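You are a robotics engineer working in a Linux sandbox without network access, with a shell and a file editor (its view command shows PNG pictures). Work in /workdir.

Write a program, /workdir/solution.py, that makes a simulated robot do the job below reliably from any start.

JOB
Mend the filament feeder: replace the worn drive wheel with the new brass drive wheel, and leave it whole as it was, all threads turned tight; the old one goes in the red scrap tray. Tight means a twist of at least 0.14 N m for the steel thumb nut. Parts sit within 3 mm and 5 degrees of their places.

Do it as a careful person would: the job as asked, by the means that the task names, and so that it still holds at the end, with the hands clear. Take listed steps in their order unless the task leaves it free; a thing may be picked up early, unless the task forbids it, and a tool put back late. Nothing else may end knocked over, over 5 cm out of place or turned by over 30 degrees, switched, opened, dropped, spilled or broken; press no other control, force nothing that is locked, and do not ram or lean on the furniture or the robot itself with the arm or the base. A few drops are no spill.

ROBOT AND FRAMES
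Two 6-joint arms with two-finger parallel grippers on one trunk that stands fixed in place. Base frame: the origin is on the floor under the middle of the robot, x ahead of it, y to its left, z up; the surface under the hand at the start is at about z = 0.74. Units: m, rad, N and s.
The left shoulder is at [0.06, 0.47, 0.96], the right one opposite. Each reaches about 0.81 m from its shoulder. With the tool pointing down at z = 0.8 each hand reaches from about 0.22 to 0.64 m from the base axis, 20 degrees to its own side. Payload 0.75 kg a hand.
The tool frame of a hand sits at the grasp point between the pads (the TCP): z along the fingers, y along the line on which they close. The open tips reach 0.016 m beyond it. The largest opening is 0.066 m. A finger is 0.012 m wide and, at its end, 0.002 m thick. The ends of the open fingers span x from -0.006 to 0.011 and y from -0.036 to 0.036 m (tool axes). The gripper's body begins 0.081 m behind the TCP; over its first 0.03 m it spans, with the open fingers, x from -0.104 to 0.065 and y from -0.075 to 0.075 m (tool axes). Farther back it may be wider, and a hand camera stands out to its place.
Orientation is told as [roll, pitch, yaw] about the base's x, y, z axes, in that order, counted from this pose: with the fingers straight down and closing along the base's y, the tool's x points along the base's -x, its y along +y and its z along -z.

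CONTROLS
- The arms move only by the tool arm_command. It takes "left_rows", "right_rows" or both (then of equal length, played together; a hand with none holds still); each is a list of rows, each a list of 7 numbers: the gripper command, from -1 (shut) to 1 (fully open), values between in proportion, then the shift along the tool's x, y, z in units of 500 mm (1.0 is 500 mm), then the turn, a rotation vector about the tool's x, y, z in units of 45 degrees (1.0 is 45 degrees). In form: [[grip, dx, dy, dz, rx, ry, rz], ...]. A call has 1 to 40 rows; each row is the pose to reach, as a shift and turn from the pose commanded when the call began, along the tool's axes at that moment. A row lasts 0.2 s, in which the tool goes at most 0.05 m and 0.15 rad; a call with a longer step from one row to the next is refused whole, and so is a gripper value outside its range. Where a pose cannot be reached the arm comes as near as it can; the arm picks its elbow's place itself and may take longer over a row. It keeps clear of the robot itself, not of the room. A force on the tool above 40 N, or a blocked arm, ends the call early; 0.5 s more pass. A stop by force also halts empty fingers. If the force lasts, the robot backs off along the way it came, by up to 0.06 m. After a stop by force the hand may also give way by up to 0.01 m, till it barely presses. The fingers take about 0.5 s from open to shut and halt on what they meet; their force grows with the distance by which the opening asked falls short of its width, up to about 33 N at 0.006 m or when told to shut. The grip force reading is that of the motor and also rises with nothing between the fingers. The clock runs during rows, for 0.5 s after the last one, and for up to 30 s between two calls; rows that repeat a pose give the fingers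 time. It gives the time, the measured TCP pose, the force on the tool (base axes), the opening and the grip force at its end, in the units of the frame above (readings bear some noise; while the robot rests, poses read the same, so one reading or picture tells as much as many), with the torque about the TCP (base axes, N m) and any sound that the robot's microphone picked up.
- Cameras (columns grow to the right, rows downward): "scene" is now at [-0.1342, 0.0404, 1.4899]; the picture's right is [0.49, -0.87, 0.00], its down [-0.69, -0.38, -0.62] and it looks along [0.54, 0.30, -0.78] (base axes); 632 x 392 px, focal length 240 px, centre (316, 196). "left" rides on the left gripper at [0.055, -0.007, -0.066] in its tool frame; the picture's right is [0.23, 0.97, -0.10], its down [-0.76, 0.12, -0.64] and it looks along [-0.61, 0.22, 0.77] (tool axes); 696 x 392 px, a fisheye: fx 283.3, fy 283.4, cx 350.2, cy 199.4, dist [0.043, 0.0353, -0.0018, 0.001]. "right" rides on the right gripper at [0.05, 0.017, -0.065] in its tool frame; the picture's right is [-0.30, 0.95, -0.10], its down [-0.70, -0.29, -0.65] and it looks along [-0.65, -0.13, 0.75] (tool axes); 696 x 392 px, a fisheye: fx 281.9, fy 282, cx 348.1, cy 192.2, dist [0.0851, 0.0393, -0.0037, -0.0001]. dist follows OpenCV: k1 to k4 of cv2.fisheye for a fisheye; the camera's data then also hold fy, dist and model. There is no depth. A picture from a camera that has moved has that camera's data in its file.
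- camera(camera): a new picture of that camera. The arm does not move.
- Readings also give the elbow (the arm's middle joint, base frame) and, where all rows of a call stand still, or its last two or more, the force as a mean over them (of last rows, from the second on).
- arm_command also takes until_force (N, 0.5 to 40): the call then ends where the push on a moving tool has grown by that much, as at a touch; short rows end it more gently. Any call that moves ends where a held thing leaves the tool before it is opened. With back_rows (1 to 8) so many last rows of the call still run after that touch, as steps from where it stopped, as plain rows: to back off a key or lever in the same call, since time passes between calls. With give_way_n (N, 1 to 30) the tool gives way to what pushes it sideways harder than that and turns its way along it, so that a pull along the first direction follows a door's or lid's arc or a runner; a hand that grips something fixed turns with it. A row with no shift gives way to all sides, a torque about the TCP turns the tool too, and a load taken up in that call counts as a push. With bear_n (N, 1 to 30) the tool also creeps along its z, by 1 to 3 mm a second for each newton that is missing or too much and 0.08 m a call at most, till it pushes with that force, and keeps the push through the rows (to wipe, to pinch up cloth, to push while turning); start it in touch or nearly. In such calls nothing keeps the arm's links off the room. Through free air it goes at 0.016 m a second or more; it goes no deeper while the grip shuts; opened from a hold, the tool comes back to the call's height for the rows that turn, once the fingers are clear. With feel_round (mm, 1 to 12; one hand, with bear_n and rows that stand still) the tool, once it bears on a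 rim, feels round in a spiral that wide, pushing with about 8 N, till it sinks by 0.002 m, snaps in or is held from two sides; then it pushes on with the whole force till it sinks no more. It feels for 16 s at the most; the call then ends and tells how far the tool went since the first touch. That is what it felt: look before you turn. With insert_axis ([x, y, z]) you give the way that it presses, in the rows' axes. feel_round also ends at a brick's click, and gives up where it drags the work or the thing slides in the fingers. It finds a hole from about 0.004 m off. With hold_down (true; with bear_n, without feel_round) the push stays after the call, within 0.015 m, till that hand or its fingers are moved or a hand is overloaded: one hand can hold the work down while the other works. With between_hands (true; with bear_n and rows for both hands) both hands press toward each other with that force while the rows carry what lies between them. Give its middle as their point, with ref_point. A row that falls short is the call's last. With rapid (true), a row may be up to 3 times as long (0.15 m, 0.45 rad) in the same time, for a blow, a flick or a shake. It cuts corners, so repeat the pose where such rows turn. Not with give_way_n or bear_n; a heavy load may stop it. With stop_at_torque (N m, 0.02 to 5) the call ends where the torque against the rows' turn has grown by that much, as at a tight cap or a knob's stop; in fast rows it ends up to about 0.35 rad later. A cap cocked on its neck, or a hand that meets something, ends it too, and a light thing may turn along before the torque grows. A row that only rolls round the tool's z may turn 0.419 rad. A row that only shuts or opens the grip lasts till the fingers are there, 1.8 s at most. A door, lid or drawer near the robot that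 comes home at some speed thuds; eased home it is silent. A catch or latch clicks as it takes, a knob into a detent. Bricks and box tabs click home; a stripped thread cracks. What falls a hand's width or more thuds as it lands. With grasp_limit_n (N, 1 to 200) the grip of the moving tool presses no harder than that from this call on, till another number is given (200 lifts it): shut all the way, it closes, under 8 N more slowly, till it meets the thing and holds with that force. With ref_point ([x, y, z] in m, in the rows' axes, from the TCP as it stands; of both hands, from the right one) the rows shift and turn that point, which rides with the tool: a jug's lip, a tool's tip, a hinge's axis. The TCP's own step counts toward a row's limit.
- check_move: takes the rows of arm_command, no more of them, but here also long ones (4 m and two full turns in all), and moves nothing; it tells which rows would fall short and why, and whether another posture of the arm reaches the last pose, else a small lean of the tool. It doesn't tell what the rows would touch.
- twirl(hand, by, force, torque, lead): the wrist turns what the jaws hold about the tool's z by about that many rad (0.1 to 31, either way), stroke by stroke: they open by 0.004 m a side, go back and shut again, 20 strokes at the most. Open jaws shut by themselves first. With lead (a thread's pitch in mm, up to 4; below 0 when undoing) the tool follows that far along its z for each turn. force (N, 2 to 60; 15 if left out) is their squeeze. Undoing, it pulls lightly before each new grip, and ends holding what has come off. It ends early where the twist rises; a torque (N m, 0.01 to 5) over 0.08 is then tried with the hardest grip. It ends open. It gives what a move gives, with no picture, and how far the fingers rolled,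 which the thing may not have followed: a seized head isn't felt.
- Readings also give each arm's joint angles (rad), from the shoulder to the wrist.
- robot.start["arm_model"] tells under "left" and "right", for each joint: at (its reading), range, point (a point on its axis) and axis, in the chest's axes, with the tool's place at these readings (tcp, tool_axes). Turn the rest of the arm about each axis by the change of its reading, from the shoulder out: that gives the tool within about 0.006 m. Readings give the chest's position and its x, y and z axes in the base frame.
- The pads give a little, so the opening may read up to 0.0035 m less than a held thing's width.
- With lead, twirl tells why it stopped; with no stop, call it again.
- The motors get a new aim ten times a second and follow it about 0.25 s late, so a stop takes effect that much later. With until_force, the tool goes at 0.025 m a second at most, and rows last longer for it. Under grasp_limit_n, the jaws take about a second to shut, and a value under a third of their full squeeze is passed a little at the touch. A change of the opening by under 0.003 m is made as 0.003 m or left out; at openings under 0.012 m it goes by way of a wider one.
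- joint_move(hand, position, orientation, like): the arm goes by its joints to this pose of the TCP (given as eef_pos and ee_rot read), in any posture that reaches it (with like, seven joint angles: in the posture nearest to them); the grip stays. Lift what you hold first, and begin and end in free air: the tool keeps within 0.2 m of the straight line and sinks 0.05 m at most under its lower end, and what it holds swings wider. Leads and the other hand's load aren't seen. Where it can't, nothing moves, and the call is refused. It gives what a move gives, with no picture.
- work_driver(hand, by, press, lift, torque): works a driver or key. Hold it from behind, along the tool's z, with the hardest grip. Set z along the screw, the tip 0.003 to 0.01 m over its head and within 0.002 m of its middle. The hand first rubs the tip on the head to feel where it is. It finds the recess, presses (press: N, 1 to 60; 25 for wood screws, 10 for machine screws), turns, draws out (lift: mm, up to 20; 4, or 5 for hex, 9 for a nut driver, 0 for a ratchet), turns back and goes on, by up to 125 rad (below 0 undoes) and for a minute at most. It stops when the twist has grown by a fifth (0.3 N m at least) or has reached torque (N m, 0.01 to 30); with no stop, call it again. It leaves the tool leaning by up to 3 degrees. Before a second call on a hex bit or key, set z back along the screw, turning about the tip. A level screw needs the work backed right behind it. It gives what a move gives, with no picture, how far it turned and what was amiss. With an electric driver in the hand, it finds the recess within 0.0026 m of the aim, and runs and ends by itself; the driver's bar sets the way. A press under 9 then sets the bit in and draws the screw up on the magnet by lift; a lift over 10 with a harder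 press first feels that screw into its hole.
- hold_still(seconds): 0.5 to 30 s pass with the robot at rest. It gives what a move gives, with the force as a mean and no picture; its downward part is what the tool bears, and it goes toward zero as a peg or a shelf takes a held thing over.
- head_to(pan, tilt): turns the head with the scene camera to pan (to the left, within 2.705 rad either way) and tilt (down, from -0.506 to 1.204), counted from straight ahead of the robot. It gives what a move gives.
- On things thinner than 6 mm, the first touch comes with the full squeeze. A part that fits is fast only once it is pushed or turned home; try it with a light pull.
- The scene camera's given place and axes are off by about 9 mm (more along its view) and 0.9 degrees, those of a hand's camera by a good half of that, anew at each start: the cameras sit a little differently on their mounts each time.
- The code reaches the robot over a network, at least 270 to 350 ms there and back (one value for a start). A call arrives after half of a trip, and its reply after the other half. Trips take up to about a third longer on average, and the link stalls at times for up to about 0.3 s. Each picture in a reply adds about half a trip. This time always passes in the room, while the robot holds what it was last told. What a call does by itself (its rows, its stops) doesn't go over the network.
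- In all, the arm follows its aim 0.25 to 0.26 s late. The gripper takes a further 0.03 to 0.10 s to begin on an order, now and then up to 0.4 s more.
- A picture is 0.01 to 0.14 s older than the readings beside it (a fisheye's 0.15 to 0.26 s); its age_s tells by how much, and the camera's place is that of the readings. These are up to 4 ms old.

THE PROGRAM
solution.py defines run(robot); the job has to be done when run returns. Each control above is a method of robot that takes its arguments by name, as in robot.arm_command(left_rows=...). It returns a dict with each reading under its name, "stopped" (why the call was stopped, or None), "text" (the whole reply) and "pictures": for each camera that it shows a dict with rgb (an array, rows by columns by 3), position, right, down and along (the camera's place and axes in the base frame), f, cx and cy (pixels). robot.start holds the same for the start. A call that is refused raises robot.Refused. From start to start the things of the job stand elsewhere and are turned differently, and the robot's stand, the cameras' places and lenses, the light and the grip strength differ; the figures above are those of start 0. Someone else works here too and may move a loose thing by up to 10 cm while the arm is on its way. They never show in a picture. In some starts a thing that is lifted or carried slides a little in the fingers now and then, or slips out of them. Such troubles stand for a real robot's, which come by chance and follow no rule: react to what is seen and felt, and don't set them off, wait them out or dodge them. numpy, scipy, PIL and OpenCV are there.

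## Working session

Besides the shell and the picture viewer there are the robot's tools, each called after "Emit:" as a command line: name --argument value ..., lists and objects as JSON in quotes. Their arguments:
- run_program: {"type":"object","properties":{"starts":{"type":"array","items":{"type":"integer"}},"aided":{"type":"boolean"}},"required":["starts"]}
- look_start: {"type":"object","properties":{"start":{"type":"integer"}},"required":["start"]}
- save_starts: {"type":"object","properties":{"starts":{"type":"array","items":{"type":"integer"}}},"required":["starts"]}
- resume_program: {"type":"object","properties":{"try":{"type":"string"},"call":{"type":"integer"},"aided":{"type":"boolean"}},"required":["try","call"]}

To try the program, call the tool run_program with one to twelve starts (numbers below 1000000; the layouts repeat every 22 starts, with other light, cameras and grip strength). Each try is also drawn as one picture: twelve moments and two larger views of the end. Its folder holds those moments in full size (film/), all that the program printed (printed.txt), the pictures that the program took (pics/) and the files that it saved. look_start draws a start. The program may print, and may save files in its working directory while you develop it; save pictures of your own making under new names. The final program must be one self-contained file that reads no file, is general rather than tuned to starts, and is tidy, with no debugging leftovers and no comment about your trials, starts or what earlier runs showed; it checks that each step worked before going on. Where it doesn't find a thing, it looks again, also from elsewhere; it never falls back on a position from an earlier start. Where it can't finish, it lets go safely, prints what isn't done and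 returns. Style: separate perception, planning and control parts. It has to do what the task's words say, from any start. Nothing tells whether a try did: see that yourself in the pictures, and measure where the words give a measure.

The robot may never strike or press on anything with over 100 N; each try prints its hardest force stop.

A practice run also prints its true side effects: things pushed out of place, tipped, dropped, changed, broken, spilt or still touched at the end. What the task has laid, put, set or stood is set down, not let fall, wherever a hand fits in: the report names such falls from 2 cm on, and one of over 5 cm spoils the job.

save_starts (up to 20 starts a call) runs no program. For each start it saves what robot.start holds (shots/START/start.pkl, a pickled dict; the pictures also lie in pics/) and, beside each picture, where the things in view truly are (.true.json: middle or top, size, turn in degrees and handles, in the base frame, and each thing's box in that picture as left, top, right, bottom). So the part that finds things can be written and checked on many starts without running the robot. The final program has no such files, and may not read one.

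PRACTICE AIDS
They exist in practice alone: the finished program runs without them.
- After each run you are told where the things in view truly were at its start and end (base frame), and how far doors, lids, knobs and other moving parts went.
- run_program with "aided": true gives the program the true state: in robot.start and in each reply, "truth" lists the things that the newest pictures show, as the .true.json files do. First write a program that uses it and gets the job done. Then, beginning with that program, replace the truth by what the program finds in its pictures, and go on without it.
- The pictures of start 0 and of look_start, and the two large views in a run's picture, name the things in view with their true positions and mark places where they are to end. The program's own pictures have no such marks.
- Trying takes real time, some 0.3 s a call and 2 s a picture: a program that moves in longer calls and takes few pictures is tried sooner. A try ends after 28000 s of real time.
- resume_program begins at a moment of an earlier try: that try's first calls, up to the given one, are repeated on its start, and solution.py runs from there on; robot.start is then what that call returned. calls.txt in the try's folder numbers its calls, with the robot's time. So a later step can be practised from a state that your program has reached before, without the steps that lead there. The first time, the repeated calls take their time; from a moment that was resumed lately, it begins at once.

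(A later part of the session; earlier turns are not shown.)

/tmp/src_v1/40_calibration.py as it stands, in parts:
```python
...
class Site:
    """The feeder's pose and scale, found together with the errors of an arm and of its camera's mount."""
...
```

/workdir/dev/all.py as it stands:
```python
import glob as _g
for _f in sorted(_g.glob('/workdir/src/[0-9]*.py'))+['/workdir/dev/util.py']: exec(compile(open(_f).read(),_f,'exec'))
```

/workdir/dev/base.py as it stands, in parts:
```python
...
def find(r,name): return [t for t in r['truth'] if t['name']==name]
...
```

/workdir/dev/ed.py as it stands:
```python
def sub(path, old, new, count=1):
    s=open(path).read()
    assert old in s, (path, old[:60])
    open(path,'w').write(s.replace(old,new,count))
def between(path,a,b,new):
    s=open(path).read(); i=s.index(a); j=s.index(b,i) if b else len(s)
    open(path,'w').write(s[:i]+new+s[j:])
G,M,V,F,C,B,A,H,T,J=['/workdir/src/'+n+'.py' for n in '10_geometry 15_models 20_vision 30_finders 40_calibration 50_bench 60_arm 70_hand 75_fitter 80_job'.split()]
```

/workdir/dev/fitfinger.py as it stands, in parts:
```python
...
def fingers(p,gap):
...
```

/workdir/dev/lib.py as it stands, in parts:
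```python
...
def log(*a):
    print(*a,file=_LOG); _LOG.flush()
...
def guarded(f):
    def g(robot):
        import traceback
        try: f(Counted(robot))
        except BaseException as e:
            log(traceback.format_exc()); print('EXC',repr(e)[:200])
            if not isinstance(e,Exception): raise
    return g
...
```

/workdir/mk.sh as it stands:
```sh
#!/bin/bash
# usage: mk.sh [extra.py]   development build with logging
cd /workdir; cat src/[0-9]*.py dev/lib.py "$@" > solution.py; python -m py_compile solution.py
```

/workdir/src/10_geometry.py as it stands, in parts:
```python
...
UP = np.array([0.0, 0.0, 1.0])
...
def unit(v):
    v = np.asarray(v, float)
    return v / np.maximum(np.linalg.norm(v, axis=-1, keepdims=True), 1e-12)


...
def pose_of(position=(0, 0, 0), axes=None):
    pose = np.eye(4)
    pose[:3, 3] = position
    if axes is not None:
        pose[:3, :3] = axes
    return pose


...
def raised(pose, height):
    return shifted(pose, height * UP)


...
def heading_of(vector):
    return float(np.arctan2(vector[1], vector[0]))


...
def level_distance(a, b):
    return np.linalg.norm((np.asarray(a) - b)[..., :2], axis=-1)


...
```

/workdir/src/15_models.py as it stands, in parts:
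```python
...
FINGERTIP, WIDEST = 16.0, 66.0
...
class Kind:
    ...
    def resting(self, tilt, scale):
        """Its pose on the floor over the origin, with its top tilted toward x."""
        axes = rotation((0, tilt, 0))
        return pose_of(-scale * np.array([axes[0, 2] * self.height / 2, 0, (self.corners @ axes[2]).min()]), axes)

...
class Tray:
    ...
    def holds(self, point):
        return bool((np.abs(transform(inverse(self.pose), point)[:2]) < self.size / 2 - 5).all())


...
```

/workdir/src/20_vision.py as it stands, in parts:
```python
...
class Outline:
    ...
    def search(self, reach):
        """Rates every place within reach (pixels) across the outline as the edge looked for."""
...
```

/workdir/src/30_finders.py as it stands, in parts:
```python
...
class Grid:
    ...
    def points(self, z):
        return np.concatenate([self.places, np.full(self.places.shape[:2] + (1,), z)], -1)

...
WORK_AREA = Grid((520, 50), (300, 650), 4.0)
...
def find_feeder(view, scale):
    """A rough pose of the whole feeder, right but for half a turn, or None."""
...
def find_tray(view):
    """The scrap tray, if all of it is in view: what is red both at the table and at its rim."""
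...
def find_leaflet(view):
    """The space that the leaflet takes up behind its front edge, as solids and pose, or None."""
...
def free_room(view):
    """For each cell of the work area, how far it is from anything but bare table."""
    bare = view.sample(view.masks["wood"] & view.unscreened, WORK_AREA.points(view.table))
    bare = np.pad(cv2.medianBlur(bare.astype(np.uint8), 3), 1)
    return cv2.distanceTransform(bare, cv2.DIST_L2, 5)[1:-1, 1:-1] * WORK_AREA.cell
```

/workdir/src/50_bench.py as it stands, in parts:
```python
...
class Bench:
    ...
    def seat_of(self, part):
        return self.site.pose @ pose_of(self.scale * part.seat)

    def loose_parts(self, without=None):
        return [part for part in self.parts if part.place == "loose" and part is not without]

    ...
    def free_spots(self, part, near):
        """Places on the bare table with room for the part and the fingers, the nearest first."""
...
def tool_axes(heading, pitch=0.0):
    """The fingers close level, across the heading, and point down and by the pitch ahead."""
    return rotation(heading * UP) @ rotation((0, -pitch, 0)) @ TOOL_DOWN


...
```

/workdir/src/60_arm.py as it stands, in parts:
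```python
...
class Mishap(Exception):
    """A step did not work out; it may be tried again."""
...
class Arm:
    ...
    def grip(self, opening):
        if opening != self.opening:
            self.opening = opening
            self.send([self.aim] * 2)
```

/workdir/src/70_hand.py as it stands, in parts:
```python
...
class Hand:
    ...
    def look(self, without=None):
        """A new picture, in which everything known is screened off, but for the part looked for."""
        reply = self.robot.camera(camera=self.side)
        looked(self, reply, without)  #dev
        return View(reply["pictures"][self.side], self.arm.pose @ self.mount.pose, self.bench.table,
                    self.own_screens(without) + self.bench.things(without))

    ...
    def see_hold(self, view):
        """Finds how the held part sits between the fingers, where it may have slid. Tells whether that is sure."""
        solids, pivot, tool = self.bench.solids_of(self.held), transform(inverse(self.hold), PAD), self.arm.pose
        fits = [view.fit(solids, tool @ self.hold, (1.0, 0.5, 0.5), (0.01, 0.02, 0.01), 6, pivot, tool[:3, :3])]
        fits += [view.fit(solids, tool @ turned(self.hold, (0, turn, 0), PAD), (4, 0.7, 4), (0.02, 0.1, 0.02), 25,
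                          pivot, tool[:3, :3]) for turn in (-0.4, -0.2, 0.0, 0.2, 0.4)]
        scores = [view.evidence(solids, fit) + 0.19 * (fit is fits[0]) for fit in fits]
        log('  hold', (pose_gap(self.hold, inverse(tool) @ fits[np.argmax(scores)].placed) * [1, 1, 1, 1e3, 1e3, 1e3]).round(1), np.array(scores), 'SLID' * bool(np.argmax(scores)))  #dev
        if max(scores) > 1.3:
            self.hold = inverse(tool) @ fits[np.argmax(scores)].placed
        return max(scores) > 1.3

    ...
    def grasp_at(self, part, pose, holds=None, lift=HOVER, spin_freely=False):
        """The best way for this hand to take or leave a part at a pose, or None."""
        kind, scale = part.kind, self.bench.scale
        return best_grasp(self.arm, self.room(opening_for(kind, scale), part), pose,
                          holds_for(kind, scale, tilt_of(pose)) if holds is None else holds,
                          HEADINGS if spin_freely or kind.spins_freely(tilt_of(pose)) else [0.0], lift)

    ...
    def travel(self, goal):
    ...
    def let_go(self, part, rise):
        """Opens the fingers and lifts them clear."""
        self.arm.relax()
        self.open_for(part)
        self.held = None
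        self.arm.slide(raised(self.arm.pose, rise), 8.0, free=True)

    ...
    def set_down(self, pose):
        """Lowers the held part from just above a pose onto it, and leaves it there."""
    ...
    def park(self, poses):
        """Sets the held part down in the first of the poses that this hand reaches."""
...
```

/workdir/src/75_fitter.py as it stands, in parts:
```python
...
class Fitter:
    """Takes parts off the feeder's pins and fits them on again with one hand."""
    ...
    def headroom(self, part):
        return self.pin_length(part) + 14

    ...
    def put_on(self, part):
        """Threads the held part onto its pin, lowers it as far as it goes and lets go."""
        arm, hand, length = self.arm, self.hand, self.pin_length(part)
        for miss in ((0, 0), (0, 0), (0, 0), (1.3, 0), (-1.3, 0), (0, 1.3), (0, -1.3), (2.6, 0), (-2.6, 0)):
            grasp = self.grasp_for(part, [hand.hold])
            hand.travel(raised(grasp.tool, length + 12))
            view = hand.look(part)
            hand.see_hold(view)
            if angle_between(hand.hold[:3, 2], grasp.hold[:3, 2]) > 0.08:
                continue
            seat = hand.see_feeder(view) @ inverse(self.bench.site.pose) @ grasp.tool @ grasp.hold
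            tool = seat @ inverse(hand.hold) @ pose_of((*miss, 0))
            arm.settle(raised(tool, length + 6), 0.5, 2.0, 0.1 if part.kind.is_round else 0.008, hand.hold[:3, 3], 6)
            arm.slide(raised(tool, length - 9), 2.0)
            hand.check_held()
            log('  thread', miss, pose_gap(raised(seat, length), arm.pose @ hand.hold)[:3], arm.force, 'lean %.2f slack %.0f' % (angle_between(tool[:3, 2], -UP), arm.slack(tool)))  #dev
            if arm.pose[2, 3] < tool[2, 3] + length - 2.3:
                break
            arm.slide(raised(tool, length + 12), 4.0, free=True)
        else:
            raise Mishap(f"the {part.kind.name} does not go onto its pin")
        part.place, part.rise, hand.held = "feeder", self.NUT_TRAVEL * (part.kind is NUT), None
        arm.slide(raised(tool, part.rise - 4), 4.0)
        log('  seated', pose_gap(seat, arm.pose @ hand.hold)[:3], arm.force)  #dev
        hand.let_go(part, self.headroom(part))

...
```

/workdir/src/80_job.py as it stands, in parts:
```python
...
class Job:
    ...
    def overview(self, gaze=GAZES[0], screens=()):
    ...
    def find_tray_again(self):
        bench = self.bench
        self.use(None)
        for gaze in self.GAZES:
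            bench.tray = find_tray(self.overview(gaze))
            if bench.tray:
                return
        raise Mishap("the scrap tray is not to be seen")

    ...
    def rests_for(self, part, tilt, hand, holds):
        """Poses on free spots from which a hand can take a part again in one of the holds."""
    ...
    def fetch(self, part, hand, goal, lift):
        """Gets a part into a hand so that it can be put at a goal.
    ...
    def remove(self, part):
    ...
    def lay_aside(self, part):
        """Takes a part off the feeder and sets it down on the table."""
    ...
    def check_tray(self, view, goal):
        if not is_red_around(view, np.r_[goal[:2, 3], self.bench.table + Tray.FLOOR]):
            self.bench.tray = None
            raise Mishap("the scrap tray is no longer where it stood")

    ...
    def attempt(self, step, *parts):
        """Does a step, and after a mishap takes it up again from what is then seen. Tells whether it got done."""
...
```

```bash
cd /workdir && cat > /tmp/e.py <<'E'
exec(open('dev/ed.py').read())
sub(H,''' where it may have slid. Tells whether that is sure."""''',''' where it may have slid."""')
sub(H,'''        return max(scores) > 1.3
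''','')
sub(H,'''        part.place, part.pose = "loose", pose
        self.let_go''','''        part.place, part.pose, part.fell = "loose", pose, False
        self.let_go''')
sub(B,"self.rise, self.pose = 0.0, None","self.rise, self.pose, self.fell = 0.0, None, False")
between(B,'    def free_spots(','class Room','''    def free_spots(self, part):
        """Places on the bare table with room for the part and the fingers.

        The best come first: near the feeder, but far enough from things and from the table's front
        edge for a part that rolls away.
        """
        places, room = WORK_AREA.points(self.table)[::4, ::4], self.room[::4, ::4]
        front = places[room > 12, 0].min()
        costs = (level_distance(places, self.site.pose[:3, 3]) - 1.5 * np.minimum(room, 120)
                 + 2 * np.maximum(front + 170 - places[..., 0], 0))
        others = [(other.pose[:3, 3], other.kind.radius) for other in self.loose_parts(part)]
        others += [(self.tray.pose[:3, 3], 55)] if self.tray else []
        free = room > part.kind.radius + 38
        for middle, radius in others + self.taken_spots:
            free &= level_distance(places, middle) > radius + part.kind.radius + 45
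        return places[free][np.argsort(costs[free])]


''')
sub(T,'''lowers it as far as it goes and lets go."""''','''lowers it as far as it goes and lets go. Tells whether it went on."""''')
sub(T,'''            raise Mishap(f"the {part.kind.name} does not go onto its pin")
''','''            return False
''')
sub(T,'''        hand.let_go(part, self.headroom(part))

''','''        hand.let_go(part, self.headroom(part))
        return True

''')
sub(J,'''        feeder = self.bench.site.pose[:3, 3]
        near = feeder + 130 * unit((hand.arm.shoulder - feeder) * (1, 1, 0))
        for spot in self.bench.free_spots(part, near):
            if 300 < level_distance(spot, hand.arm.shoulder) < 570:''','''        for spot in self.bench.free_spots(part):
            if 300 < level_distance(spot, hand.arm.shoulder) < 550:''')
sub(J,'''    def handiest(''','''    def empty_hand(self):
        """Sets down what the working hand holds."""
        hand = self.active
        if hand and hand.held:
            hand.park(self.rests_for(hand.held, hand.held.tilt, hand, [hand.hold]))

    def handiest(''')
sub(J,'''        if part.place == "hand":
            self.active.park(self.rests_for(part, part.tilt, self.active, [self.active.hold]))
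''','''        self.empty_hand()
''')
sub(J,'''            fitter.put_on(part)
''','''            if not fitter.put_on(part):
                self.empty_hand()
                raise Mishap(f"the {part.kind.name} does not go onto its pin")
''')
between(J,'''        """Sets down what a hand still holds''','''        self.use(None)

    def steps''','''        self.empty_hand()
''')
sub(J,'''hand.held.place, hand.held = "lost", None''','''hand.held.place, hand.held.fell, hand.held = "lost", True, None''')
between(J,'''        if part.place == "hand" or not bench.tray.holds''','    def check_tray','''        if part.place == "loose" and bench.tray.holds(part.pose[:3, 3]):
            if not part.fell or not any(hand.grasp_at(part, part.pose) for hand in self.hands):
                return
        goal = raised(bench.tray.pose, Tray.FLOOR) @ part.kind.resting(part.tilt, bench.scale)
        hand = self.handiest(part, goal, 45)[0]
        hand.travel(raised(self.fetch(part, hand, goal, 45).tool, 45))
        goal = pose_of(goal[:3, 3], (hand.grasp_at(part, goal, [hand.hold], 45).tool @ hand.hold)[:3, :3])
        view = hand.look(part)
        hand.see_hold(view)
        self.check_tray(view, goal)
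        hand.set_down(goal)
        view = hand.look(part)
        if not hand.spot(part, view, goal[:3, 3]) or not bench.tray.holds(part.pose[:3, 3]):
            bench.tray = None
            raise Mishap(f"the {part.kind.name} is not to be seen in the tray")
        self.check_tray(view, goal)

''')
sub(J,'''        hand.travel(raised(self.fetch(part, hand, goal, 45).tool, 45))
        goal = pose_of(goal[:3, 3], (hand.grasp_at(part, goal, [hand.hold], 45).tool @ hand.hold)[:3, :3])
''','''        grasp = self.fetch(part, hand, goal, 45)
        hand.travel(raised(grasp.tool, 45))
''')
sub(J,"hand.set_down(goal)","hand.set_down(grasp.tool @ grasp.hold)")
between(J,'''        for gaze in self.GAZES:
            view = self.overview(gaze)
            rough''','''        self.fitter = Fitter(''','''        leaflet_view, bench.leaflet = self.look_around(find_leaflet)
        view, rough = self.look_around(lambda view: find_feeder(view, bench.scale))
        if rough is None:
            raise Mishap("the feeder is not to be seen")
        bench.site, bench.tray = Site(rough), find_tray(view)
''')
sub(J,'''        view.table = bench.table
''','''        view.table = leaflet_view.table = bench.table
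''')
sub(J,'''        view.pose = view.told_pose @ self.head_error
        bench.leaflet, bench.tray, bench.room = find_leaflet(view), find_tray(view), free_room(view)
''','''        view.pose, leaflet_view.pose = view.told_pose @ self.head_error, leaflet_view.told_pose @ self.head_error
        bench.leaflet = find_leaflet(leaflet_view) or bench.leaflet
        bench.tray, bench.room = find_tray(view), free_room(view)
''')
between(J,'    def find_tray_again','    def look_at','')
sub(J,'''    def use(self, hand):''','''    def look_around(self, find):
        """Turns the head until something is found. Gives the last view, and what was found or None."""
        self.use(None)
        for gaze in self.GAZES:
            view = self.overview(gaze)
            found = find(view)
            if found is not None:
                break
        return view, found

    def use(self, hand):''')
sub(J,'''        self.use(None)
        leaflet_view''','''        leaflet_view''')
sub(J,'''        if bench.tray is None:
            self.find_tray_again()
''','''        bench.tray = bench.tray or self.look_around(find_tray)[1]
        if bench.tray is None:
            raise Mishap("the scrap tray is not to be seen")
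''')
E
sed -i "s/where it may have slid.\"\"\"')/where it may have slid.\"\"\"''')/" /tmp/e.py; python /tmp/e.py
cat > dev/e18.py <<'E'
def drops(robot):
    job=Job(robot); b=job.bench; rng=np.random.default_rng(int(abs(robot.start['left_eef_pos'][0])*1e4))
    for st in job.steps()[:8]:
        if not job.attempt(*st[1:]): return
    job.attempt(job.lay_aside,b.worn); hand=job.fitter.hand
    def drop(part):
        job.fetch(part,hand,b.seat_of(b.cover),20)
        pose=next(job.rests_for(part,0,hand,[hand.hold])); p=pose[:3,3]+rng.uniform(50,80)*UP
        if rng.random()<0.5: p=b.site.pose[:3,3]+[rng.uniform(-30,20),rng.uniform(-70,70),150]
        hand.travel(pose_of(p,tool_axes(heading_of(p-hand.arm.shoulder),rng.uniform(0.2,0.7)))); hand.arm.grip(WIDEST); hand.held=None; part.place='lost'; part.pose=pose_of(np.r_[p[:2],b.table]); log('DROPPED',part.kind.name,p.round())
    def regain(part):
        if part.place=='lost': job.search(part)
        if part.place=='feeder': return job.lay_aside(part)
        job.fetch(part,hand,b.seat_of(b.cover),20); job.empty_hand()
    job.ATTEMPTS=3; parts=[b.knob,b.nuts[0],b.gear,b.worn,b.new,b.cover]
    for i in range(2):
        for part in list(parts):
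            if not (job.attempt(drop,part) and job.attempt(regain,part)):
                log('GAVE UP',part.kind.name); parts.remove(part); job.attempt(job.stand_clear)
run=guarded(drops)
E
./mk.sh; python dev/thover.py 'runs/025_start7/v03*.pk' | head -2
```

```text
loose brass drive wheel 2 med 2.12 ['2.10 025_start7/v031', '2.14 025_start7/v033'] ['0.82 025_start7/v031', '0.86 025_start7/v033']
loose cover 1 med 2.18 ['2.18 025_start7/v039'] ['2.18 025_start7/v039']
```

Emit:
run_program --starts '[3,6,10,11,13,14,15,16,17,18,19,1]' --aided true

```text
start 3: the program ran to its end; ended at 1519 s after 692 calls; force stops 0; side effects: none; picture: runs/028_start3/film.png
truly, at the start (base frame, m): brass drive wheel middle [0.562, -0.002, 0.751], turned -23.0 degrees; white gear middle [0.509, 0.107, 0.82], turned -95.0 degrees; feeder cover middle [0.509, 0.107, 0.832], turned -95.0 degrees; steel thumb nut middle [0.513, 0.152, 0.843], turned -95.0 degrees; steel thumb nut middle [0.506, 0.061, 0.843], turned 171.0 degrees; red hand wheel middle [0.509, 0.107, 0.844], turned -95.0 degrees; worn drive wheel middle [0.509, 0.107, 0.802], turned -95.0 degrees; scrap top [0.37, -0.046, 0.744], turned 14.0 degrees; red scrap tray middle [0.37, -0.046, 0.752], turned 14.0 degrees; leaflet middle [0.721, 0.072, 0.873], turned -99.0 degrees
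truly, at the end (base frame, m): brass drive wheel middle [0.51, 0.106, 0.802], turned -75.0 degrees; feeder cover middle [0.509, 0.107, 0.832], turned -95.0 degrees; steel thumb nut middle [0.513, 0.152, 0.843], turned 134.0 degrees; steel thumb nut middle [0.506, 0.061, 0.843], turned -66.0 degrees; red hand wheel middle [0.509, 0.107, 0.844], turned -106.0 degrees; worn drive wheel middle [0.378, -0.051, 0.754], turned -61.0 degrees; scrap top [0.37, -0.046, 0.744], turned 14.0 degrees; red scrap tray middle [0.37, -0.046, 0.752], turned 14.0 degrees
The feeder is whole again with the brass drive wheel, and the worn one is in the scrap tray.

start 6: the program ran to its end; ended at 1750 s after 831 calls; force stops 0; side effects: none; picture: runs/028_start6/film.png
truly, at the start (base frame, m): brass drive wheel middle [0.435, 0.005, 0.743], turned -95.0 degrees; white gear middle [0.496, 0.095, 0.811], turned -85.0 degrees; feeder cover middle [0.496, 0.095, 0.823], turned -85.0 degrees; steel thumb nut middle [0.492, 0.139, 0.834], turned 127.0 degrees; steel thumb nut middle [0.501, 0.05, 0.833], turned -85.0 degrees; red hand wheel middle [0.496, 0.095, 0.834], turned -85.0 degrees; worn drive wheel middle [0.496, 0.095, 0.793], turned -85.0 degrees; scrap top [0.409, -0.256, 0.736], turned 69.0 degrees; red scrap tray middle [0.409, -0.256, 0.745], turned 69.0 degrees
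truly, at the end (base frame, m): brass drive wheel middle [0.497, 0.095, 0.793], turned -136.0 degrees; white gear middle [0.496, 0.095, 0.811], turned -24.0 degrees; feeder cover middle [0.497, 0.095, 0.823], turned -85.0 degrees; steel thumb nut middle [0.492, 0.139, 0.833], turned -94.0 degrees; steel thumb nut middle [0.501, 0.05, 0.833], turned -148.0 degrees; red hand wheel middle [0.496, 0.095, 0.834], turned -85.0 degrees; worn drive wheel middle [0.433, -0.272, 0.747], turned -125.0 degrees; scrap top [0.413, -0.26, 0.736], turned 69.0 degrees; red scrap tray middle [0.413, -0.26, 0.745], turned 69.0 degrees
The feeder is whole again with the brass drive wheel, and the worn one is in the scrap tray.

start 10: the program ran to its end; ended at 1554 s after 712 calls; force stops 0; side effects: none; picture: runs/028_start10/film.png
truly, at the start (base frame, m): brass drive wheel middle [0.44, -0.035, 0.755], turned -167.0 degrees; feeder cover middle [0.512, 0.121, 0.837], turned -86.0 degrees; steel thumb nut middle [0.509, 0.167, 0.847], turned -86.0 degrees; steel thumb nut middle [0.515, 0.075, 0.847], turned 54.0 degrees; red hand wheel middle [0.512, 0.121, 0.848], turned -86.0 degrees; worn drive wheel middle [0.512, 0.121, 0.806], turned -86.0 degrees; scrap top [0.526, -0.086, 0.748], turned 84.0 degrees; red scrap tray middle [0.526, -0.086, 0.756], turned 84.0 degrees
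truly, at the end (base frame, m): brass drive wheel middle [0.512, 0.121, 0.806], turned -165.0 degrees; feeder cover middle [0.513, 0.121, 0.837], turned -86.0 degrees; steel thumb nut middle [0.509, 0.167, 0.847], turned -130.0 degrees; steel thumb nut middle [0.515, 0.075, 0.847], turned -85.0 degrees; red hand wheel middle [0.512, 0.121, 0.848], turned -86.0 degrees; worn drive wheel middle [0.532, -0.09, 0.758], turned -89.0 degrees; scrap top [0.526, -0.086, 0.748], turned 84.0 degrees; red scrap tray middle [0.526, -0.086, 0.756], turned 84.0 degrees
The feeder is whole again with the brass drive wheel, and the worn one is in the scrap tray.

start 11: the program ran to its end; ended at 1530 s after 664 calls; force stops 0; side effects: none; picture: runs/028_start11/film.png
truly, at the start (base frame, m): brass drive wheel middle [0.373, -0.005, 0.745], turned 67.0 degrees; white gear middle [0.523, 0.136, 0.818], turned -90.0 degrees; feeder cover middle [0.523, 0.136, 0.831], turned -90.0 degrees; steel thumb nut middle [0.524, 0.183, 0.842], turned -90.0 degrees; steel thumb nut middle [0.523, 0.088, 0.842], turned 2.0 degrees; red hand wheel middle [0.523, 0.136, 0.843], turned -90.0 degrees; worn drive wheel middle [0.523, 0.136, 0.799], turned -90.0 degrees; scrap top [0.442, -0.11, 0.738], turned -152.0 degrees; red scrap tray middle [0.442, -0.11, 0.747], turned -152.0 degrees
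truly, at the end (base frame, m): feeder cover middle [0.524, 0.136, 0.831], turned -91.0 degrees; steel thumb nut middle [0.524, 0.183, 0.842], turned -97.0 degrees; steel thumb nut middle [0.523, 0.088, 0.842], turned -107.0 degrees; red hand wheel middle [0.523, 0.136, 0.843], turned -1.0 degrees; worn drive wheel middle [0.453, -0.112, 0.749], turned -87.0 degrees; scrap top [0.442, -0.11, 0.738], turned -152.0 degrees; red scrap tray middle [0.442, -0.11, 0.747], turned -152.0 degrees
The feeder is whole again with the brass drive wheel, and the worn one is in the scrap tray.

start 13: the program ran to its end; ended at 1436 s after 702 calls; force stops 0; side effects: none; picture: runs/028_start13/film.png
truly, at the start (base frame, m): brass drive wheel middle [0.46, -0.108, 0.744], turned 159.0 degrees; feeder cover middle [0.531, 0.185, 0.825], turned -88.0 degrees; steel thumb nut middle [0.529, 0.23, 0.836], turned 24.0 degrees; steel thumb nut middle [0.532, 0.14, 0.836], turned -52.0 degrees; red hand wheel middle [0.531, 0.185, 0.836], turned -88.0 degrees; scrap top [0.591, -0.066, 0.738], turned 142.0 degrees; leaflet middle [0.708, 0.278, 0.867], turned -97.0 degrees; red scrap tray middle [0.591, -0.066, 0.747], turned 142.0 degrees
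truly, at the end (base frame, m): feeder cover middle [0.531, 0.185, 0.825], turned -88.0 degrees; steel thumb nut middle [0.529, 0.23, 0.835], turned 148.0 degrees; steel thumb nut middle [0.532, 0.14, 0.835], turned -8.0 degrees; red hand wheel middle [0.531, 0.185, 0.836], turned -88.0 degrees; scrap top [0.591, -0.066, 0.738], turned 142.0 degrees
The feeder is whole again with the brass drive wheel, and the worn one is in the scrap tray.

start 14: the program ran to its end; ended at 1380 s after 645 calls; force stops 0; side effects: none; picture: runs/028_start14/film.png
truly, at the start (base frame, m): brass drive wheel middle [0.394, -0.047, 0.744], turned 131.0 degrees; feeder cover middle [0.502, 0.095, 0.825], turned -91.0 degrees; steel thumb nut middle [0.502, 0.14, 0.837], turned -52.0 degrees; steel thumb nut middle [0.501, 0.049, 0.837], turned 1.0 degrees; red hand wheel middle [0.502, 0.095, 0.837], turned -91.0 degrees; scrap top [0.498, -0.124, 0.737], turned -100.0 degrees; red scrap tray middle [0.498, -0.124, 0.746], turned -100.0 degrees; leaflet middle [0.761, 0.028, 0.864], turned -87.0 degrees
truly, at the end (base frame, m): brass drive wheel middle [0.502, 0.094, 0.795], turned 130.0 degrees; white gear middle [0.502, 0.094, 0.813], turned -91.0 degrees; feeder cover middle [0.502, 0.094, 0.825], turned -91.0 degrees; steel thumb nut middle [0.502, 0.14, 0.836], turned -83.0 degrees; steel thumb nut middle [0.501, 0.049, 0.836], turned -153.0 degrees; red hand wheel middle [0.502, 0.095, 0.837], turned -91.0 degrees; worn drive wheel middle [0.501, -0.124, 0.748], turned -116.0 degrees; scrap top [0.498, -0.124, 0.737], turned -100.0 degrees; red scrap tray middle [0.498, -0.124, 0.746], turned -100.0 degrees
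The feeder is whole again with the brass drive wheel, and the worn one is in the scrap tray.

start 15: the program ran to its end; ended at 1672 s after 726 calls; force stops 0; side effects: none; picture: runs/028_start15/film.png
truly, at the start (base frame, m): brass drive wheel middle [0.352, -0.026, 0.758], turned 145.0 degrees; white gear middle [0.504, 0.128, 0.83], turned -95.0 degrees; feeder cover middle [0.504, 0.128, 0.843], turned -95.0 degrees; steel thumb nut middle [0.507, 0.175, 0.854], turned -121.0 degrees; steel thumb nut middle [0.5, 0.081, 0.853], turned -95.0 degrees; red hand wheel middle [0.504, 0.128, 0.854], turned -95.0 degrees; worn drive wheel middle [0.504, 0.128, 0.811], turned -95.0 degrees; scrap top [0.503, -0.087, 0.751], turned 48.0 degrees; red scrap tray middle [0.503, -0.087, 0.759], turned 48.0 degrees
truly, at the end (base frame, m): feeder cover middle [0.504, 0.128, 0.843], turned -95.0 degrees; steel thumb nut middle [0.507, 0.175, 0.853], turned -96.0 degrees; steel thumb nut middle [0.5, 0.081, 0.853], turned -96.0 degrees; red hand wheel middle [0.504, 0.128, 0.854], turned -95.0 degrees; worn drive wheel middle [0.504, -0.084, 0.762], turned -73.0 degrees; scrap top [0.503, -0.087, 0.751], turned 48.0 degrees; red scrap tray middle [0.503, -0.087, 0.759], turned 48.0 degrees
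The feeder is whole again with the brass drive wheel, and the worn one is in the scrap tray.

start 16: the program ran to its end; ended at 1579 s after 704 calls; force stops 0; side effects: none; picture: runs/028_start16/film.png
truly, at the start (base frame, m): brass drive wheel middle [0.542, -0.093, 0.741], turned -88.0 degrees; feeder cover middle [0.554, 0.179, 0.825], turned -87.0 degrees; steel thumb nut middle [0.551, 0.226, 0.837], turned -94.0 degrees; steel thumb nut middle [0.556, 0.133, 0.836], turned -87.0 degrees; red hand wheel middle [0.554, 0.179, 0.837], turned -87.0 degrees; scrap top [0.461, -0.021, 0.734], turned -3.0 degrees; red scrap tray middle [0.461, -0.021, 0.743], turned -3.0 degrees
truly, at the end (base frame, m): brass drive wheel middle [0.554, 0.179, 0.794], turned -117.0 degrees; white gear middle [0.554, 0.179, 0.812], turned -86.0 degrees; feeder cover middle [0.554, 0.179, 0.825], turned -87.0 degrees; steel thumb nut middle [0.551, 0.226, 0.836], turned -106.0 degrees; steel thumb nut middle [0.556, 0.133, 0.836], turned -45.0 degrees; red hand wheel middle [0.554, 0.179, 0.837], turned -84.0 degrees; worn drive wheel middle [0.468, -0.023, 0.745], turned -63.0 degrees; scrap top [0.461, -0.02, 0.734], turned -3.0 degrees
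The feeder is whole again with the brass drive wheel, and the worn one is in the scrap tray.

start 17: the program ran to its end; ended at 1393 s after 671 calls; force stops 0; side effects: none; picture: runs/028_start17/film.png
truly, at the start (base frame, m): brass drive wheel middle [0.387, 0.054, 0.742], turned -7.0 degrees; feeder cover middle [0.525, 0.139, 0.822], turned -91.0 degrees; steel thumb nut middle [0.526, 0.184, 0.832], turned -91.0 degrees; steel thumb nut middle [0.524, 0.095, 0.832], turned -91.0 degrees; red hand wheel middle [0.525, 0.139, 0.833], turned -91.0 degrees; worn drive wheel middle [0.525, 0.139, 0.792], turned -91.0 degrees; scrap top [0.466, -0.153, 0.736], turned 78.0 degrees; red scrap tray middle [0.466, -0.153, 0.745], turned 78.0 degrees; leaflet middle [0.724, 0.064, 0.873], turned -90.0 degrees
truly, at the end (base frame, m): feeder cover middle [0.525, 0.139, 0.822], turned -92.0 degrees; steel thumb nut middle [0.526, 0.184, 0.832], turned -157.0 degrees; steel thumb nut middle [0.48, 0.33, 0.738], turned 33.0 degrees; red hand wheel middle [0.416, 0.156, 0.738], turned -120.0 degrees; worn drive wheel middle [0.47, -0.15, 0.746], turned -120.0 degrees; scrap top [0.467, -0.152, 0.736], turned 78.0 degrees; red scrap tray middle [0.467, -0.152, 0.745], turned 78.0 degrees
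Stopped because a move was stopped (stopped in row 3 (left hand): the held thing left the tool; the commanded pose is now the measured one). Not done: fit the thumb nut; fit the thumb nut; fit the red hand wheel.

start 18: the program ran to its end; ended at 1474 s after 687 calls; force stops 0; side effects: none; picture: runs/028_start18/film.png
truly, at the start (base frame, m): brass drive wheel middle [0.447, -0.236, 0.757], turned 35.0 degrees; feeder cover middle [0.542, 0.141, 0.837], turned -94.0 degrees; red hand wheel middle [0.542, 0.141, 0.848], turned -94.0 degrees; scrap top [0.46, -0.046, 0.751], turned -1.0 degrees; red scrap tray middle [0.46, -0.046, 0.759], turned -1.0 degrees
truly, at the end (base frame, m): feeder cover middle [0.542, 0.141, 0.837], turned -94.0 degrees; steel thumb nut middle [0.545, 0.186, 0.847], turned 65.0 degrees; steel thumb nut middle [0.539, 0.097, 0.847], turned -89.0 degrees; red hand wheel middle [0.542, 0.141, 0.848], turned -93.0 degrees; worn drive wheel middle [0.461, -0.043, 0.761], turned -60.0 degrees; scrap top [0.46, -0.046, 0.751], turned -1.0 degrees; red scrap tray middle [0.46, -0.046, 0.759], turned -1.0 degrees
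The feeder is whole again with the brass drive wheel, and the worn one is in the scrap tray.

start 19: the program ran to its end; ended at 1060 s after 498 calls; force stops 0; side effects: none; picture: runs/028_start19/film.png
truly, at the start (base frame, m): brass drive wheel middle [0.517, -0.158, 0.745], turned 3.0 degrees; white gear middle [0.488, 0.195, 0.814], turned -87.0 degrees; feeder cover middle [0.488, 0.195, 0.826], turned -87.0 degrees; steel thumb nut middle [0.485, 0.24, 0.836], turned -87.0 degrees; steel thumb nut middle [0.49, 0.15, 0.836], turned -87.0 degrees; red hand wheel middle [0.488, 0.195, 0.838], turned -87.0 degrees; worn drive wheel middle [0.488, 0.195, 0.796], turned -87.0 degrees; scrap top [0.435, 0.042, 0.739], turned -172.0 degrees; red scrap tray middle [0.435, 0.042, 0.747], turned -172.0 degrees; leaflet middle [0.714, 0.094, 0.87], turned -79.0 degrees
truly, at the end (base frame, m): feeder cover middle [0.488, 0.194, 0.826], turned -87.0 degrees; steel thumb nut middle [0.485, 0.24, 0.836], turned 56.0 degrees; red hand wheel middle [0.488, 0.195, 0.838], turned -87.0 degrees; worn drive wheel middle [0.441, 0.042, 0.749], turned -53.0 degrees; scrap top [0.435, 0.042, 0.739], turned -172.0 degrees
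The feeder is whole again with the brass drive wheel, and the worn one is in the scrap tray.

start 1: the program ran to its end; ended at 639 s after 290 calls; force stops 0; side effects: none; picture: runs/028_start1/film.png
truly, at the start (base frame, m): feeder cover middle [0.502, 0.141, 0.828], turned -88.0 degrees; steel thumb nut middle [0.501, 0.187, 0.839], turned -10.0 degrees; steel thumb nut middle [0.504, 0.095, 0.84], turned -89.0 degrees; red hand wheel middle [0.502, 0.141, 0.84], turned -88.0 degrees; scrap top [0.573, -0.032, 0.739], turned 72.0 degrees; red scrap tray middle [0.573, -0.032, 0.747], turned 72.0 degrees
truly, at the end (base frame, m): white gear middle [0.394, 0.039, 0.742], turned -60.0 degrees; feeder cover middle [0.361, 0.231, 0.739], turned -45.0 degrees; steel thumb nut middle [0.51, 0.342, 0.741], turned -93.0 degrees; steel thumb nut middle [0.443, 0.326, 0.741], turned 112.0 degrees; red hand wheel middle [0.409, 0.12, 0.741], turned 179.0 degrees; worn drive wheel middle [0.576, -0.029, 0.749], turned -64.0 degrees; scrap top [0.573, -0.032, 0.739], turned 72.0 degrees
Stopped because no hand gets at the place of the brass drive wheel. Not done: fit the brass drive wheel; fit the white gear; fit the cover; fit the thumb nut; fit the thumb nut; fit the red hand wheel.
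```

```bash
cd /workdir; cat > dev/sum.sh <<'E'
#!/bin/bash
for d in /workdir/runs/$(printf %03d $1)_start*; do echo "== ${d##*_} threads $(grep -c '  thread' $d/log.txt) slid $(grep -c SLID $d/log.txt) travelmax $(grep '  travel' $d/log.txt | sort -k2 -g | tail -1 | cut -c10-)"; awk '/^STEP/{s=$2 $3 $4} /MISHAP|Traceback|GAVE/{print "   ",s,$0}' $d/log.txt | sed 's/a move was stopped (stopped in //; s/; the commanded pose is now the measured one)//; s/MISHAP//; s/(left hand): //' | cut -c1-130; done
E
chmod +x dev/sum.sh; dev/sum.sh 28
```

```text
== start1 threads 0 slid 1 travelmax 4.0
    install['brassdrive  no hand gets at the place of the brass drive wheel call 274
    install['brassdrive  no hand gets at the place of the brass drive wheel call 277
    install['brassdrive  no hand gets at the place of the brass drive wheel call 280
    install['brassdrive  no hand gets at the place of the brass drive wheel call 283
    install['brassdrive  no hand gets at the place of the brass drive wheel call 285
    install['brassdrive  no hand gets at the place of the brass drive wheel call 286
    install['brassdrive  no hand gets at the place of the brass drive wheel call 287
    install['brassdrive  no hand gets at the place of the brass drive wheel call 288
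== start10 threads 11 slid 0 travelmax 5.3
    install['cover']call  row 5 the held thing left the tool call 384
== start11 threads 7 slid 0 travelmax 7.8
== start13 threads 7 slid 0 travelmax 6.8
    lay_aside['cover']call  row 24 the held thing left the tool call 184
    install['thumbnut']  a nut did not get tight call 429
    install['thumbnut']  a nut did not get tight call 456
    install['thumbnut']  row 3 the held thing left the tool call 476
    install['thumbnut']  a nut did not get tight call 507
    install['thumbnut']  a nut did not get tight call 636
== start14 threads 7 slid 0 travelmax 4.6
    install['thumbnut']  a nut did not get tight call 406
    install['thumbnut']  a nut did not get tight call 579
== start15 threads 7 slid 0 travelmax 5.3
== start16 threads 12 slid 0 travelmax 5.5
== start17 threads 5 slid 0 travelmax 5.9
    install['thumbnut']  the fingers did not close on the thumb nut call 403
    install['thumbnut']  a nut did not get tight call 529
    install['thumbnut']  a nut did not get tight call 556
    install['thumbnut']  a nut did not get tight call 584
    install['thumbnut']  row 3 the held thing left the tool call 605
    install['thumbnut']  row 5 the held thing left the tool call 618
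    install['thumbnut']  a nut did not get tight call 647
    install['thumbnut']  row 3 the held thing left the tool call 666
== start18 threads 11 slid 0 travelmax 5.6
    install['thumbnut']  a nut did not get tight call 600
    install['thumbnut']  a nut did not get tight call 627
== start19 threads 10 slid 0 travelmax 4.5
== start3 threads 7 slid 0 travelmax 8.5
== start6 threads 8 slid 1 travelmax 7.1
    install['thumbnut']  a nut did not get tight call 441
    install['thumbnut']  row 3 the held thing left the tool call 462
    install['thumbnut']  a nut did not get tight call 491
    install['thumbnut']  row 3 the held thing left the tool call 508
    install['thumbnut']  a nut did not get tight call 707
    install['thumbnut']  a nut did not get tight call 734
    install['thumbnut']  a nut did not get tight call 761
```

```bash
cd /workdir && grep -n "" runs/028_start17/log.txt | grep -v "settle\|travel\|feeder" | sed -n '/STEP install \[.thumb/,$p' | sed 's/  */ /g' | cut -c1-140 | head -130
```

```text
347:STEP install ['thumb nut'] call 396
348: fetch loose tilt 0.00 lean 0.00
350: look 41 left call 399 t 901 true [411. 236. 739.] tilt 0 true [477. 329. 739.] tilt 0
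351: cand *[411. 233. 734.] t0 s0.89/54 e1.90 | [411. 233. 734.] t0 s0.84/52 e1.73 | [407. 239. 743.] t90 s0.73/27 e1.39
354: closing thumb nut [-0.44 0.53 -0.31] lean 0.00 roll 0.62 slack 179
355:MISHAP the fingers did not close on the thumb nut call 403
356:STEP install ['thumb nut'] call 406
357: fetch loose tilt 0.00 lean 0.00
359: look 42 left call 409 t 920 true [455. 159. 739.] tilt 0 true [477. 329. 739.] tilt 0
360: cand [455. 157. 734.] t0 s0.98/40 e1.48 | [458. 157. 738.] t47 s0.70/14 e1.05 | [458. 166. 743.] t90 s0.48/11 e0.86
361: fetch loose tilt 0.00 lean 0.00
363: look 43 left call 411 t 925 true [455. 159. 739.] tilt 0 true [477. 329. 739.] tilt 0
364: cand *[455. 156. 734.] t0 s0.84/54 e1.78 | [455. 156. 734.] t0 s0.75/49 e1.57 | [455. 156. 747.] t180 s0.60/32 e1.27
367: closing thumb nut [-0.64 0.55 0.09] lean 0.22 roll -0.65 slack 141
368: gripped thumb nut gap 18.4 [-0.19 0.13 0.14]
369: fetch hand tilt 0.00 lean 0.00
371: look 44 left call 417 t 938 true [412. 234. 771.] tilt 1 true [477. 329. 739.] tilt 0
372: hold [-0.4 -0.3 0.3 -0.7 -1.8 0.2] [1.84 1.62 1.65 1.68 1.49 1.46] 
374: down [ 0.02 -1.09 -1.01] [ 0.2 -0.1 8.3]
375: fetch loose tilt 0.00 lean 0.00
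377: look 45 left call 423 t 951 true [414. 234. 739.] tilt 0 true [477. 329. 739.] tilt 0
378: cand *[413. 232. 734.] t0 s0.85/52 e1.84 | [413. 232. 734.] t0 s0.92/58 e1.79 | [420. 226. 743.] t90 s0.63/37 e1.32
381: closing thumb nut [0.21 0.39 0.62] lean 0.00 roll 0.62 slack 177
382: gripped thumb nut gap 17.8 [-0.25 0.23 0.58]
384: look 46 left call 430 t 966 true [523. 183. 852.] tilt 0 true [477. 329. 739.] tilt 0
385: hold [-0.6 -0.3 0.4 0.5 -8. 0.2] [1.86 1.23 1.7 1.72 1.64 1.65] 
388: thread (0, 0) [ 1.77 -1.57 -0.55] [ 2. -1.7 12.6] lean 0.02 slack 47
390: look 47 left call 437 t 978 true [525. 182. 853.] tilt 6 true [477. 329. 739.] tilt 0
391: hold [-0.2 0.2 0.2 1.4 26.4 0.4] [1.77 1.15 1.69 1.63 1.58 1.61] 
394: thread (0, 0) [-0.01 0.18 -3.57] [ 1.5 -0.6 12. ] lean 0.01 slack 52
395: seated [0. 0.17 4.82] [ 0.1 0.3 10. ]
397: look 48 left call 448 t 996 true [524. 183. 838.] tilt 0 true [477. 329. 739.] tilt 0
399: on seat thumb nut [-0.1 0.04 5.02] sup 0.95 n 62 e 1.72 lean 0.00 roll -0.12
401: straddle pitch 0.00 slack 51
402: back [ 1.91 -0.95 0.27] [ 6.4 -3.5 -0.8]
404: stroke 5.0 [ 0.4 0.08 -0.57] [ 2.2 -1.1 4.8] [0. 0.13 0.04]
405: back [ 0.85 -0.02 0.59] [ 0.3 -0.4 -0.1]
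407: stroke 4.3 [ 1.19 0.39 -0.15] [ 1.8 -0.9 4. ] [0.09 0.05 0.04]
408: back [1.47 0.31 1.38] [-0.5 0.4 -1. ]
410: stroke 3.6 [-0.07 0.1 0.65] [-2.9 1.7 4.5] [ 0.06 -0.04 0.05]
411: back [-0.19 -0.09 1.59] [-2.2 1.2 -1. ]
413: stroke 3.0 [-0.11 0.3 0.68] [-3.6 2.1 3.5] [0.13 0.09 0.06]
414: back [ 0.36 -0.16 1.25] [ 2.1 -1.5 0. ]
416: stroke 2.3 [0.79 0.55 0.69] [ 2.2 -1.2 6.1] [0.19 0.13 0. ]
417: back [1.11 0.13 1.66] [ 3.1 -1.2 0.2]
419: stroke 1.6 [2. 1.06 1.04] [-0.2 0. 3.7] [0.26 0.15 0.04]
420: back [3.21 0.11 2.1 ] [ 3.7 -2.7 -0.5]
422: stroke 0.9 [-0.64 -0.32 -2.05] [-5.3 3.5 2.5] [-0.11 -0.14 0.08]
423: back [-0.39 -0.42 -1.25] [ 2.2 -1.6 -0.8]
425: stroke 0.2 [ 0.27 0.34 -1.88] [-0.4 0.8 2.9] [-0.03 0.02 0.06]
426: back [ 1.08 0.26 -1.48] [ 1.6 -1.5 0.3]
428: stroke 0.0 [ 0.96 0.33 -2.43] [ 1.5 -0.4 5. ] [0.06 0.17 0.05]
429: back [ 0.95 0.57 -2.06] [-1.2 1.6 -0.8]
431: STOPPED stopped in row 6 (left hand): the torque grew by the amount asked; the commanded pose is now the measured one call 514
432: stop stopped in row 6 (left hand): the torque grew by the amount asked; the commanded pose is now the measured one [ 0.09 0.12 -0.17] -
433: twist [-0.12 -0.02 0.23] -0.920 -0.23 [-0.3 -1. 0.6]
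434: twist [ 0.09 -0.07 0.19] -0.890 -0.19 [-3.5 2.2 -0.6]
435: twist [0.09 0. 0.29] -0.866 -0.29 [ 0.3 -0.5 0.2]
436: twist [0.18 0.1 0.31] -0.831 -0.31 [ 2.3 -2.3 0.8]
437: twist [ 0.11 -0.02 0.27] -0.799 -0.27 [-0.1 0.5 4.3]
438: twist [0.05 0. 0.27] -0.775 -0.27 [ 0. -0.3 1.6]
439: twist [ 0.05 -0.04 0.28] -0.742 -0.28 [ 0.5 -0.3 0.2]
440: twist [-0.08 -0.05 0.26] -0.707 -0.26 [-3.4 1.7 -0.4]
441: twist [ 0.05 -0.04 0.1 ] -0.675 -0.10 [-3. 1.3 0.3]
442: twist [ 0.06 -0.05 0.12] -0.644 -0.12 [-3.1 2. -0.1]
443: twist [-0.06 -0.04 0.12] -0.614 -0.12 [-6.9 4. 0. ]
444: twist [-0.02 -0.03 0.07] -0.583 -0.07 [-8.8 4.5 -0.4]
445:MISHAP a nut did not get tight call 529
446:STEP install ['thumb nut'] call 531
447: jump left [ 0. 0. 0. -0. 3. 0.]
449: look 49 left call 535 t 1158 true [524. 183. 833.] tilt 0 true [477. 329. 739.] tilt 0
451: on seat thumb nut [-0.3 0.12 0.34] sup 0.86 n 54 e 1.66 lean 0.00 roll -0.11
453: straddle pitch 0.00 slack 51
454: back [-0.44 -0.59 -0.57] [ 1.7 -0.5 -1. ]
456: STOPPED stopped in row 3 (left hand): the torque grew by the amount asked; the commanded pose is now the measured one call 541
457: stop stopped in row 3 (left hand): the torque grew by the amount asked; the commanded pose is now the measured one [ 0.06 0.13 -0.39] -
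458: twist [-0.15 -0.26 0.03] -2.431 -0.03 [-2.6 -1.1 0.8]
459: twist [-0.11 -0.31 0.02] -2.402 -0.02 [-2.8 -2.1 0.2]
460: twist [-0.11 -0.31 0.07] -2.374 -0.07 [-1.8 -1.9 -0.3]
461: twist [-0.15 -0.32 0.01] -2.340 -0.01 [-1.7 -2. 1.2]
462: twist [-0.13 -0.28 -0.01] -2.309 0.01 [ 0.5 -2.6 0.8]
463: twist [-0.1 -0.23 0.07] -2.286 -0.07 [-2.8 -1.6 -0.2]
464: twist [-0.11 -0.22 0.15] -2.257 -0.15 [-2.3 -1.4 0.3]
465: twist [-0.06 -0.2 0.1 ] -2.224 -0.10 [ 1.4 -3.6 0. ]
466: twist [-0.13 -0.25 0.1 ] -2.190 -0.10 [-2.8 -1.1 -0.2]
467: twist [-0.11 -0.24 0.12] -2.157 -0.12 [-2.1 -1.1 1. ]
468: twist [-0.12 -0.19 0.13] -2.129 -0.13 [-1.4 -2.4 -3.7]
469: twist [-0.1 -0.23 0.14] -2.096 -0.14 [-0.8 -2.6 -3.8]
470:MISHAP a nut did not get tight call 556
471:STEP install ['thumb nut'] call 558
472: jump left [-0. -0. 0. -0. -5. 0.]
474: look 50 left call 562 t 1202 true [524. 183. 833.] tilt 0 true [477. 329. 739.] tilt 0
476: on seat thumb nut [-0.29 0.13 0.33] sup 0.94 n 58 e 1.71 lean 0.00 roll -0.11
478: straddle pitch 0.00 slack 51
479: back [0.24 0.05 2.17] [ 1.3 -0.5 -1.6]
481: STOPPED stopped in row 3 (left hand): the torque grew by the amount asked; the commanded pose is now the measured one call 569
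482: stop stopped in row 3 (left hand): the torque grew by the amount asked; the commanded pose is now the measured one [ 0.07 0.08 -0.16] -
483: twist [0.04 0.03 0.23] -2.429 -0.23 [-1.7 1.7 0.8]
484: twist [-0.1 0.06 0.3 ] -2.410 -0.30 [-3.8 1.2 0. ]
485: twist [-0.02 -0.24 0.31] -2.370 -0.31 [-4.9 2.9 -0.4]
486: twist [0.03 0.04 0.32] -2.340 -0.32 [ 1.4 -2.4 0.9]
487: twist [-0.07 -0.19 0.24] -2.313 -0.24 [-5.8 2.9 0.6]
488: twist [-0.1 -0.02 0.23] -2.285 -0.23 [-4.6 1.6 0.6]
489: twist [ 0.02 -0.07 0.21] -2.248 -0.21 [-5.4 2.6 -0.1]
490: twist [0.01 0.11 0.23] -2.225 -0.23 [-0.7 1.6 0.2]
491: twist [0.05 0.1 0.12] -2.185 -0.12 [-1. -0.4 -0.5]
492: twist [0. 0.06 0.19] -2.162 -0.19 [-1.4 2. -0.2]
493: twist [-0.01 -0.04 0.19] -2.128 -0.19 [-1.9 1.6 -0.3]
494: twist [ 0.03 -0.01 0.19] -2.096 -0.19 [-0.2 0.3 1.1]
495:MISHAP a nut did not get tight call 584
496:STEP install ['thumb nut'] call 586
497: jump left [ 0. -0. -0. 0. -0. -0.]
499: look 51 left call 590 t 1249 true [524. 183. 833.] tilt 0 true [477. 329. 739.] tilt 0
501: on seat thumb nut [-0.26 0.17 0.37] sup 0.95 n 58 e 1.75 lean 0.00 roll -0.11
503: straddle pitch 0.00 slack 51
504: back [ 0.88 -0.13 -2.01] [ 2.3 -2.1 -1.4]
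506: STOPPED stopped in row 3 (left hand): the torque grew by the amount asked; the commanded pose is now the measured one call 597
507: stop stopped in row 3 (left hand): the torque grew by the amount asked; the commanded pose is now the measured one [ 0.05 0. -0.13] -2.
508: twist [ 0.02 -0.03 0.08] -2.281 -0.08 [ 3.5 -5.3 -0.2]
509: twist [-0.15 -0.17 0.07] -2.257 -0.07 [ 1.7 -2.7 0.7]
510: twist [-0.08 -0.15 0.07] -2.217 -0.07 [ 0.2 -1.2 -0.1]
511: twist [-0.08 0.01 0.16] -2.196 -0.16 [ 2.7 -3.4 -0.2]
512: twist [-0.18 -0.24 -0.14] -2.157 0.14 [-2.9 -1.4 0.8]
513: twist [ 0.01 -0.12 -0.12] -2.121 0.12 [ 3.2 -3.7 0. ]
514: twist [-0.06 -0.22 -0.14] -2.089 0.14 [ 0.8 -2.9 0.1]
515: STOPPED stopped in row 3 (left hand): the held thing left the tool; the commanded pose is now the measured one call 605
516:MISHAP a move was stopped (stopped in row 3 (left hand): the held thing left the tool; the commanded pose is now the measured one) call 
517:STEP install ['thumb nut'] call 608
518: jump left [ 0. 0. -0. 0. -0. -0.]
520: look 52 left call 612 t 1288 true [524. 183. 833.] tilt 0 true [477. 329. 739.] tilt 0
```

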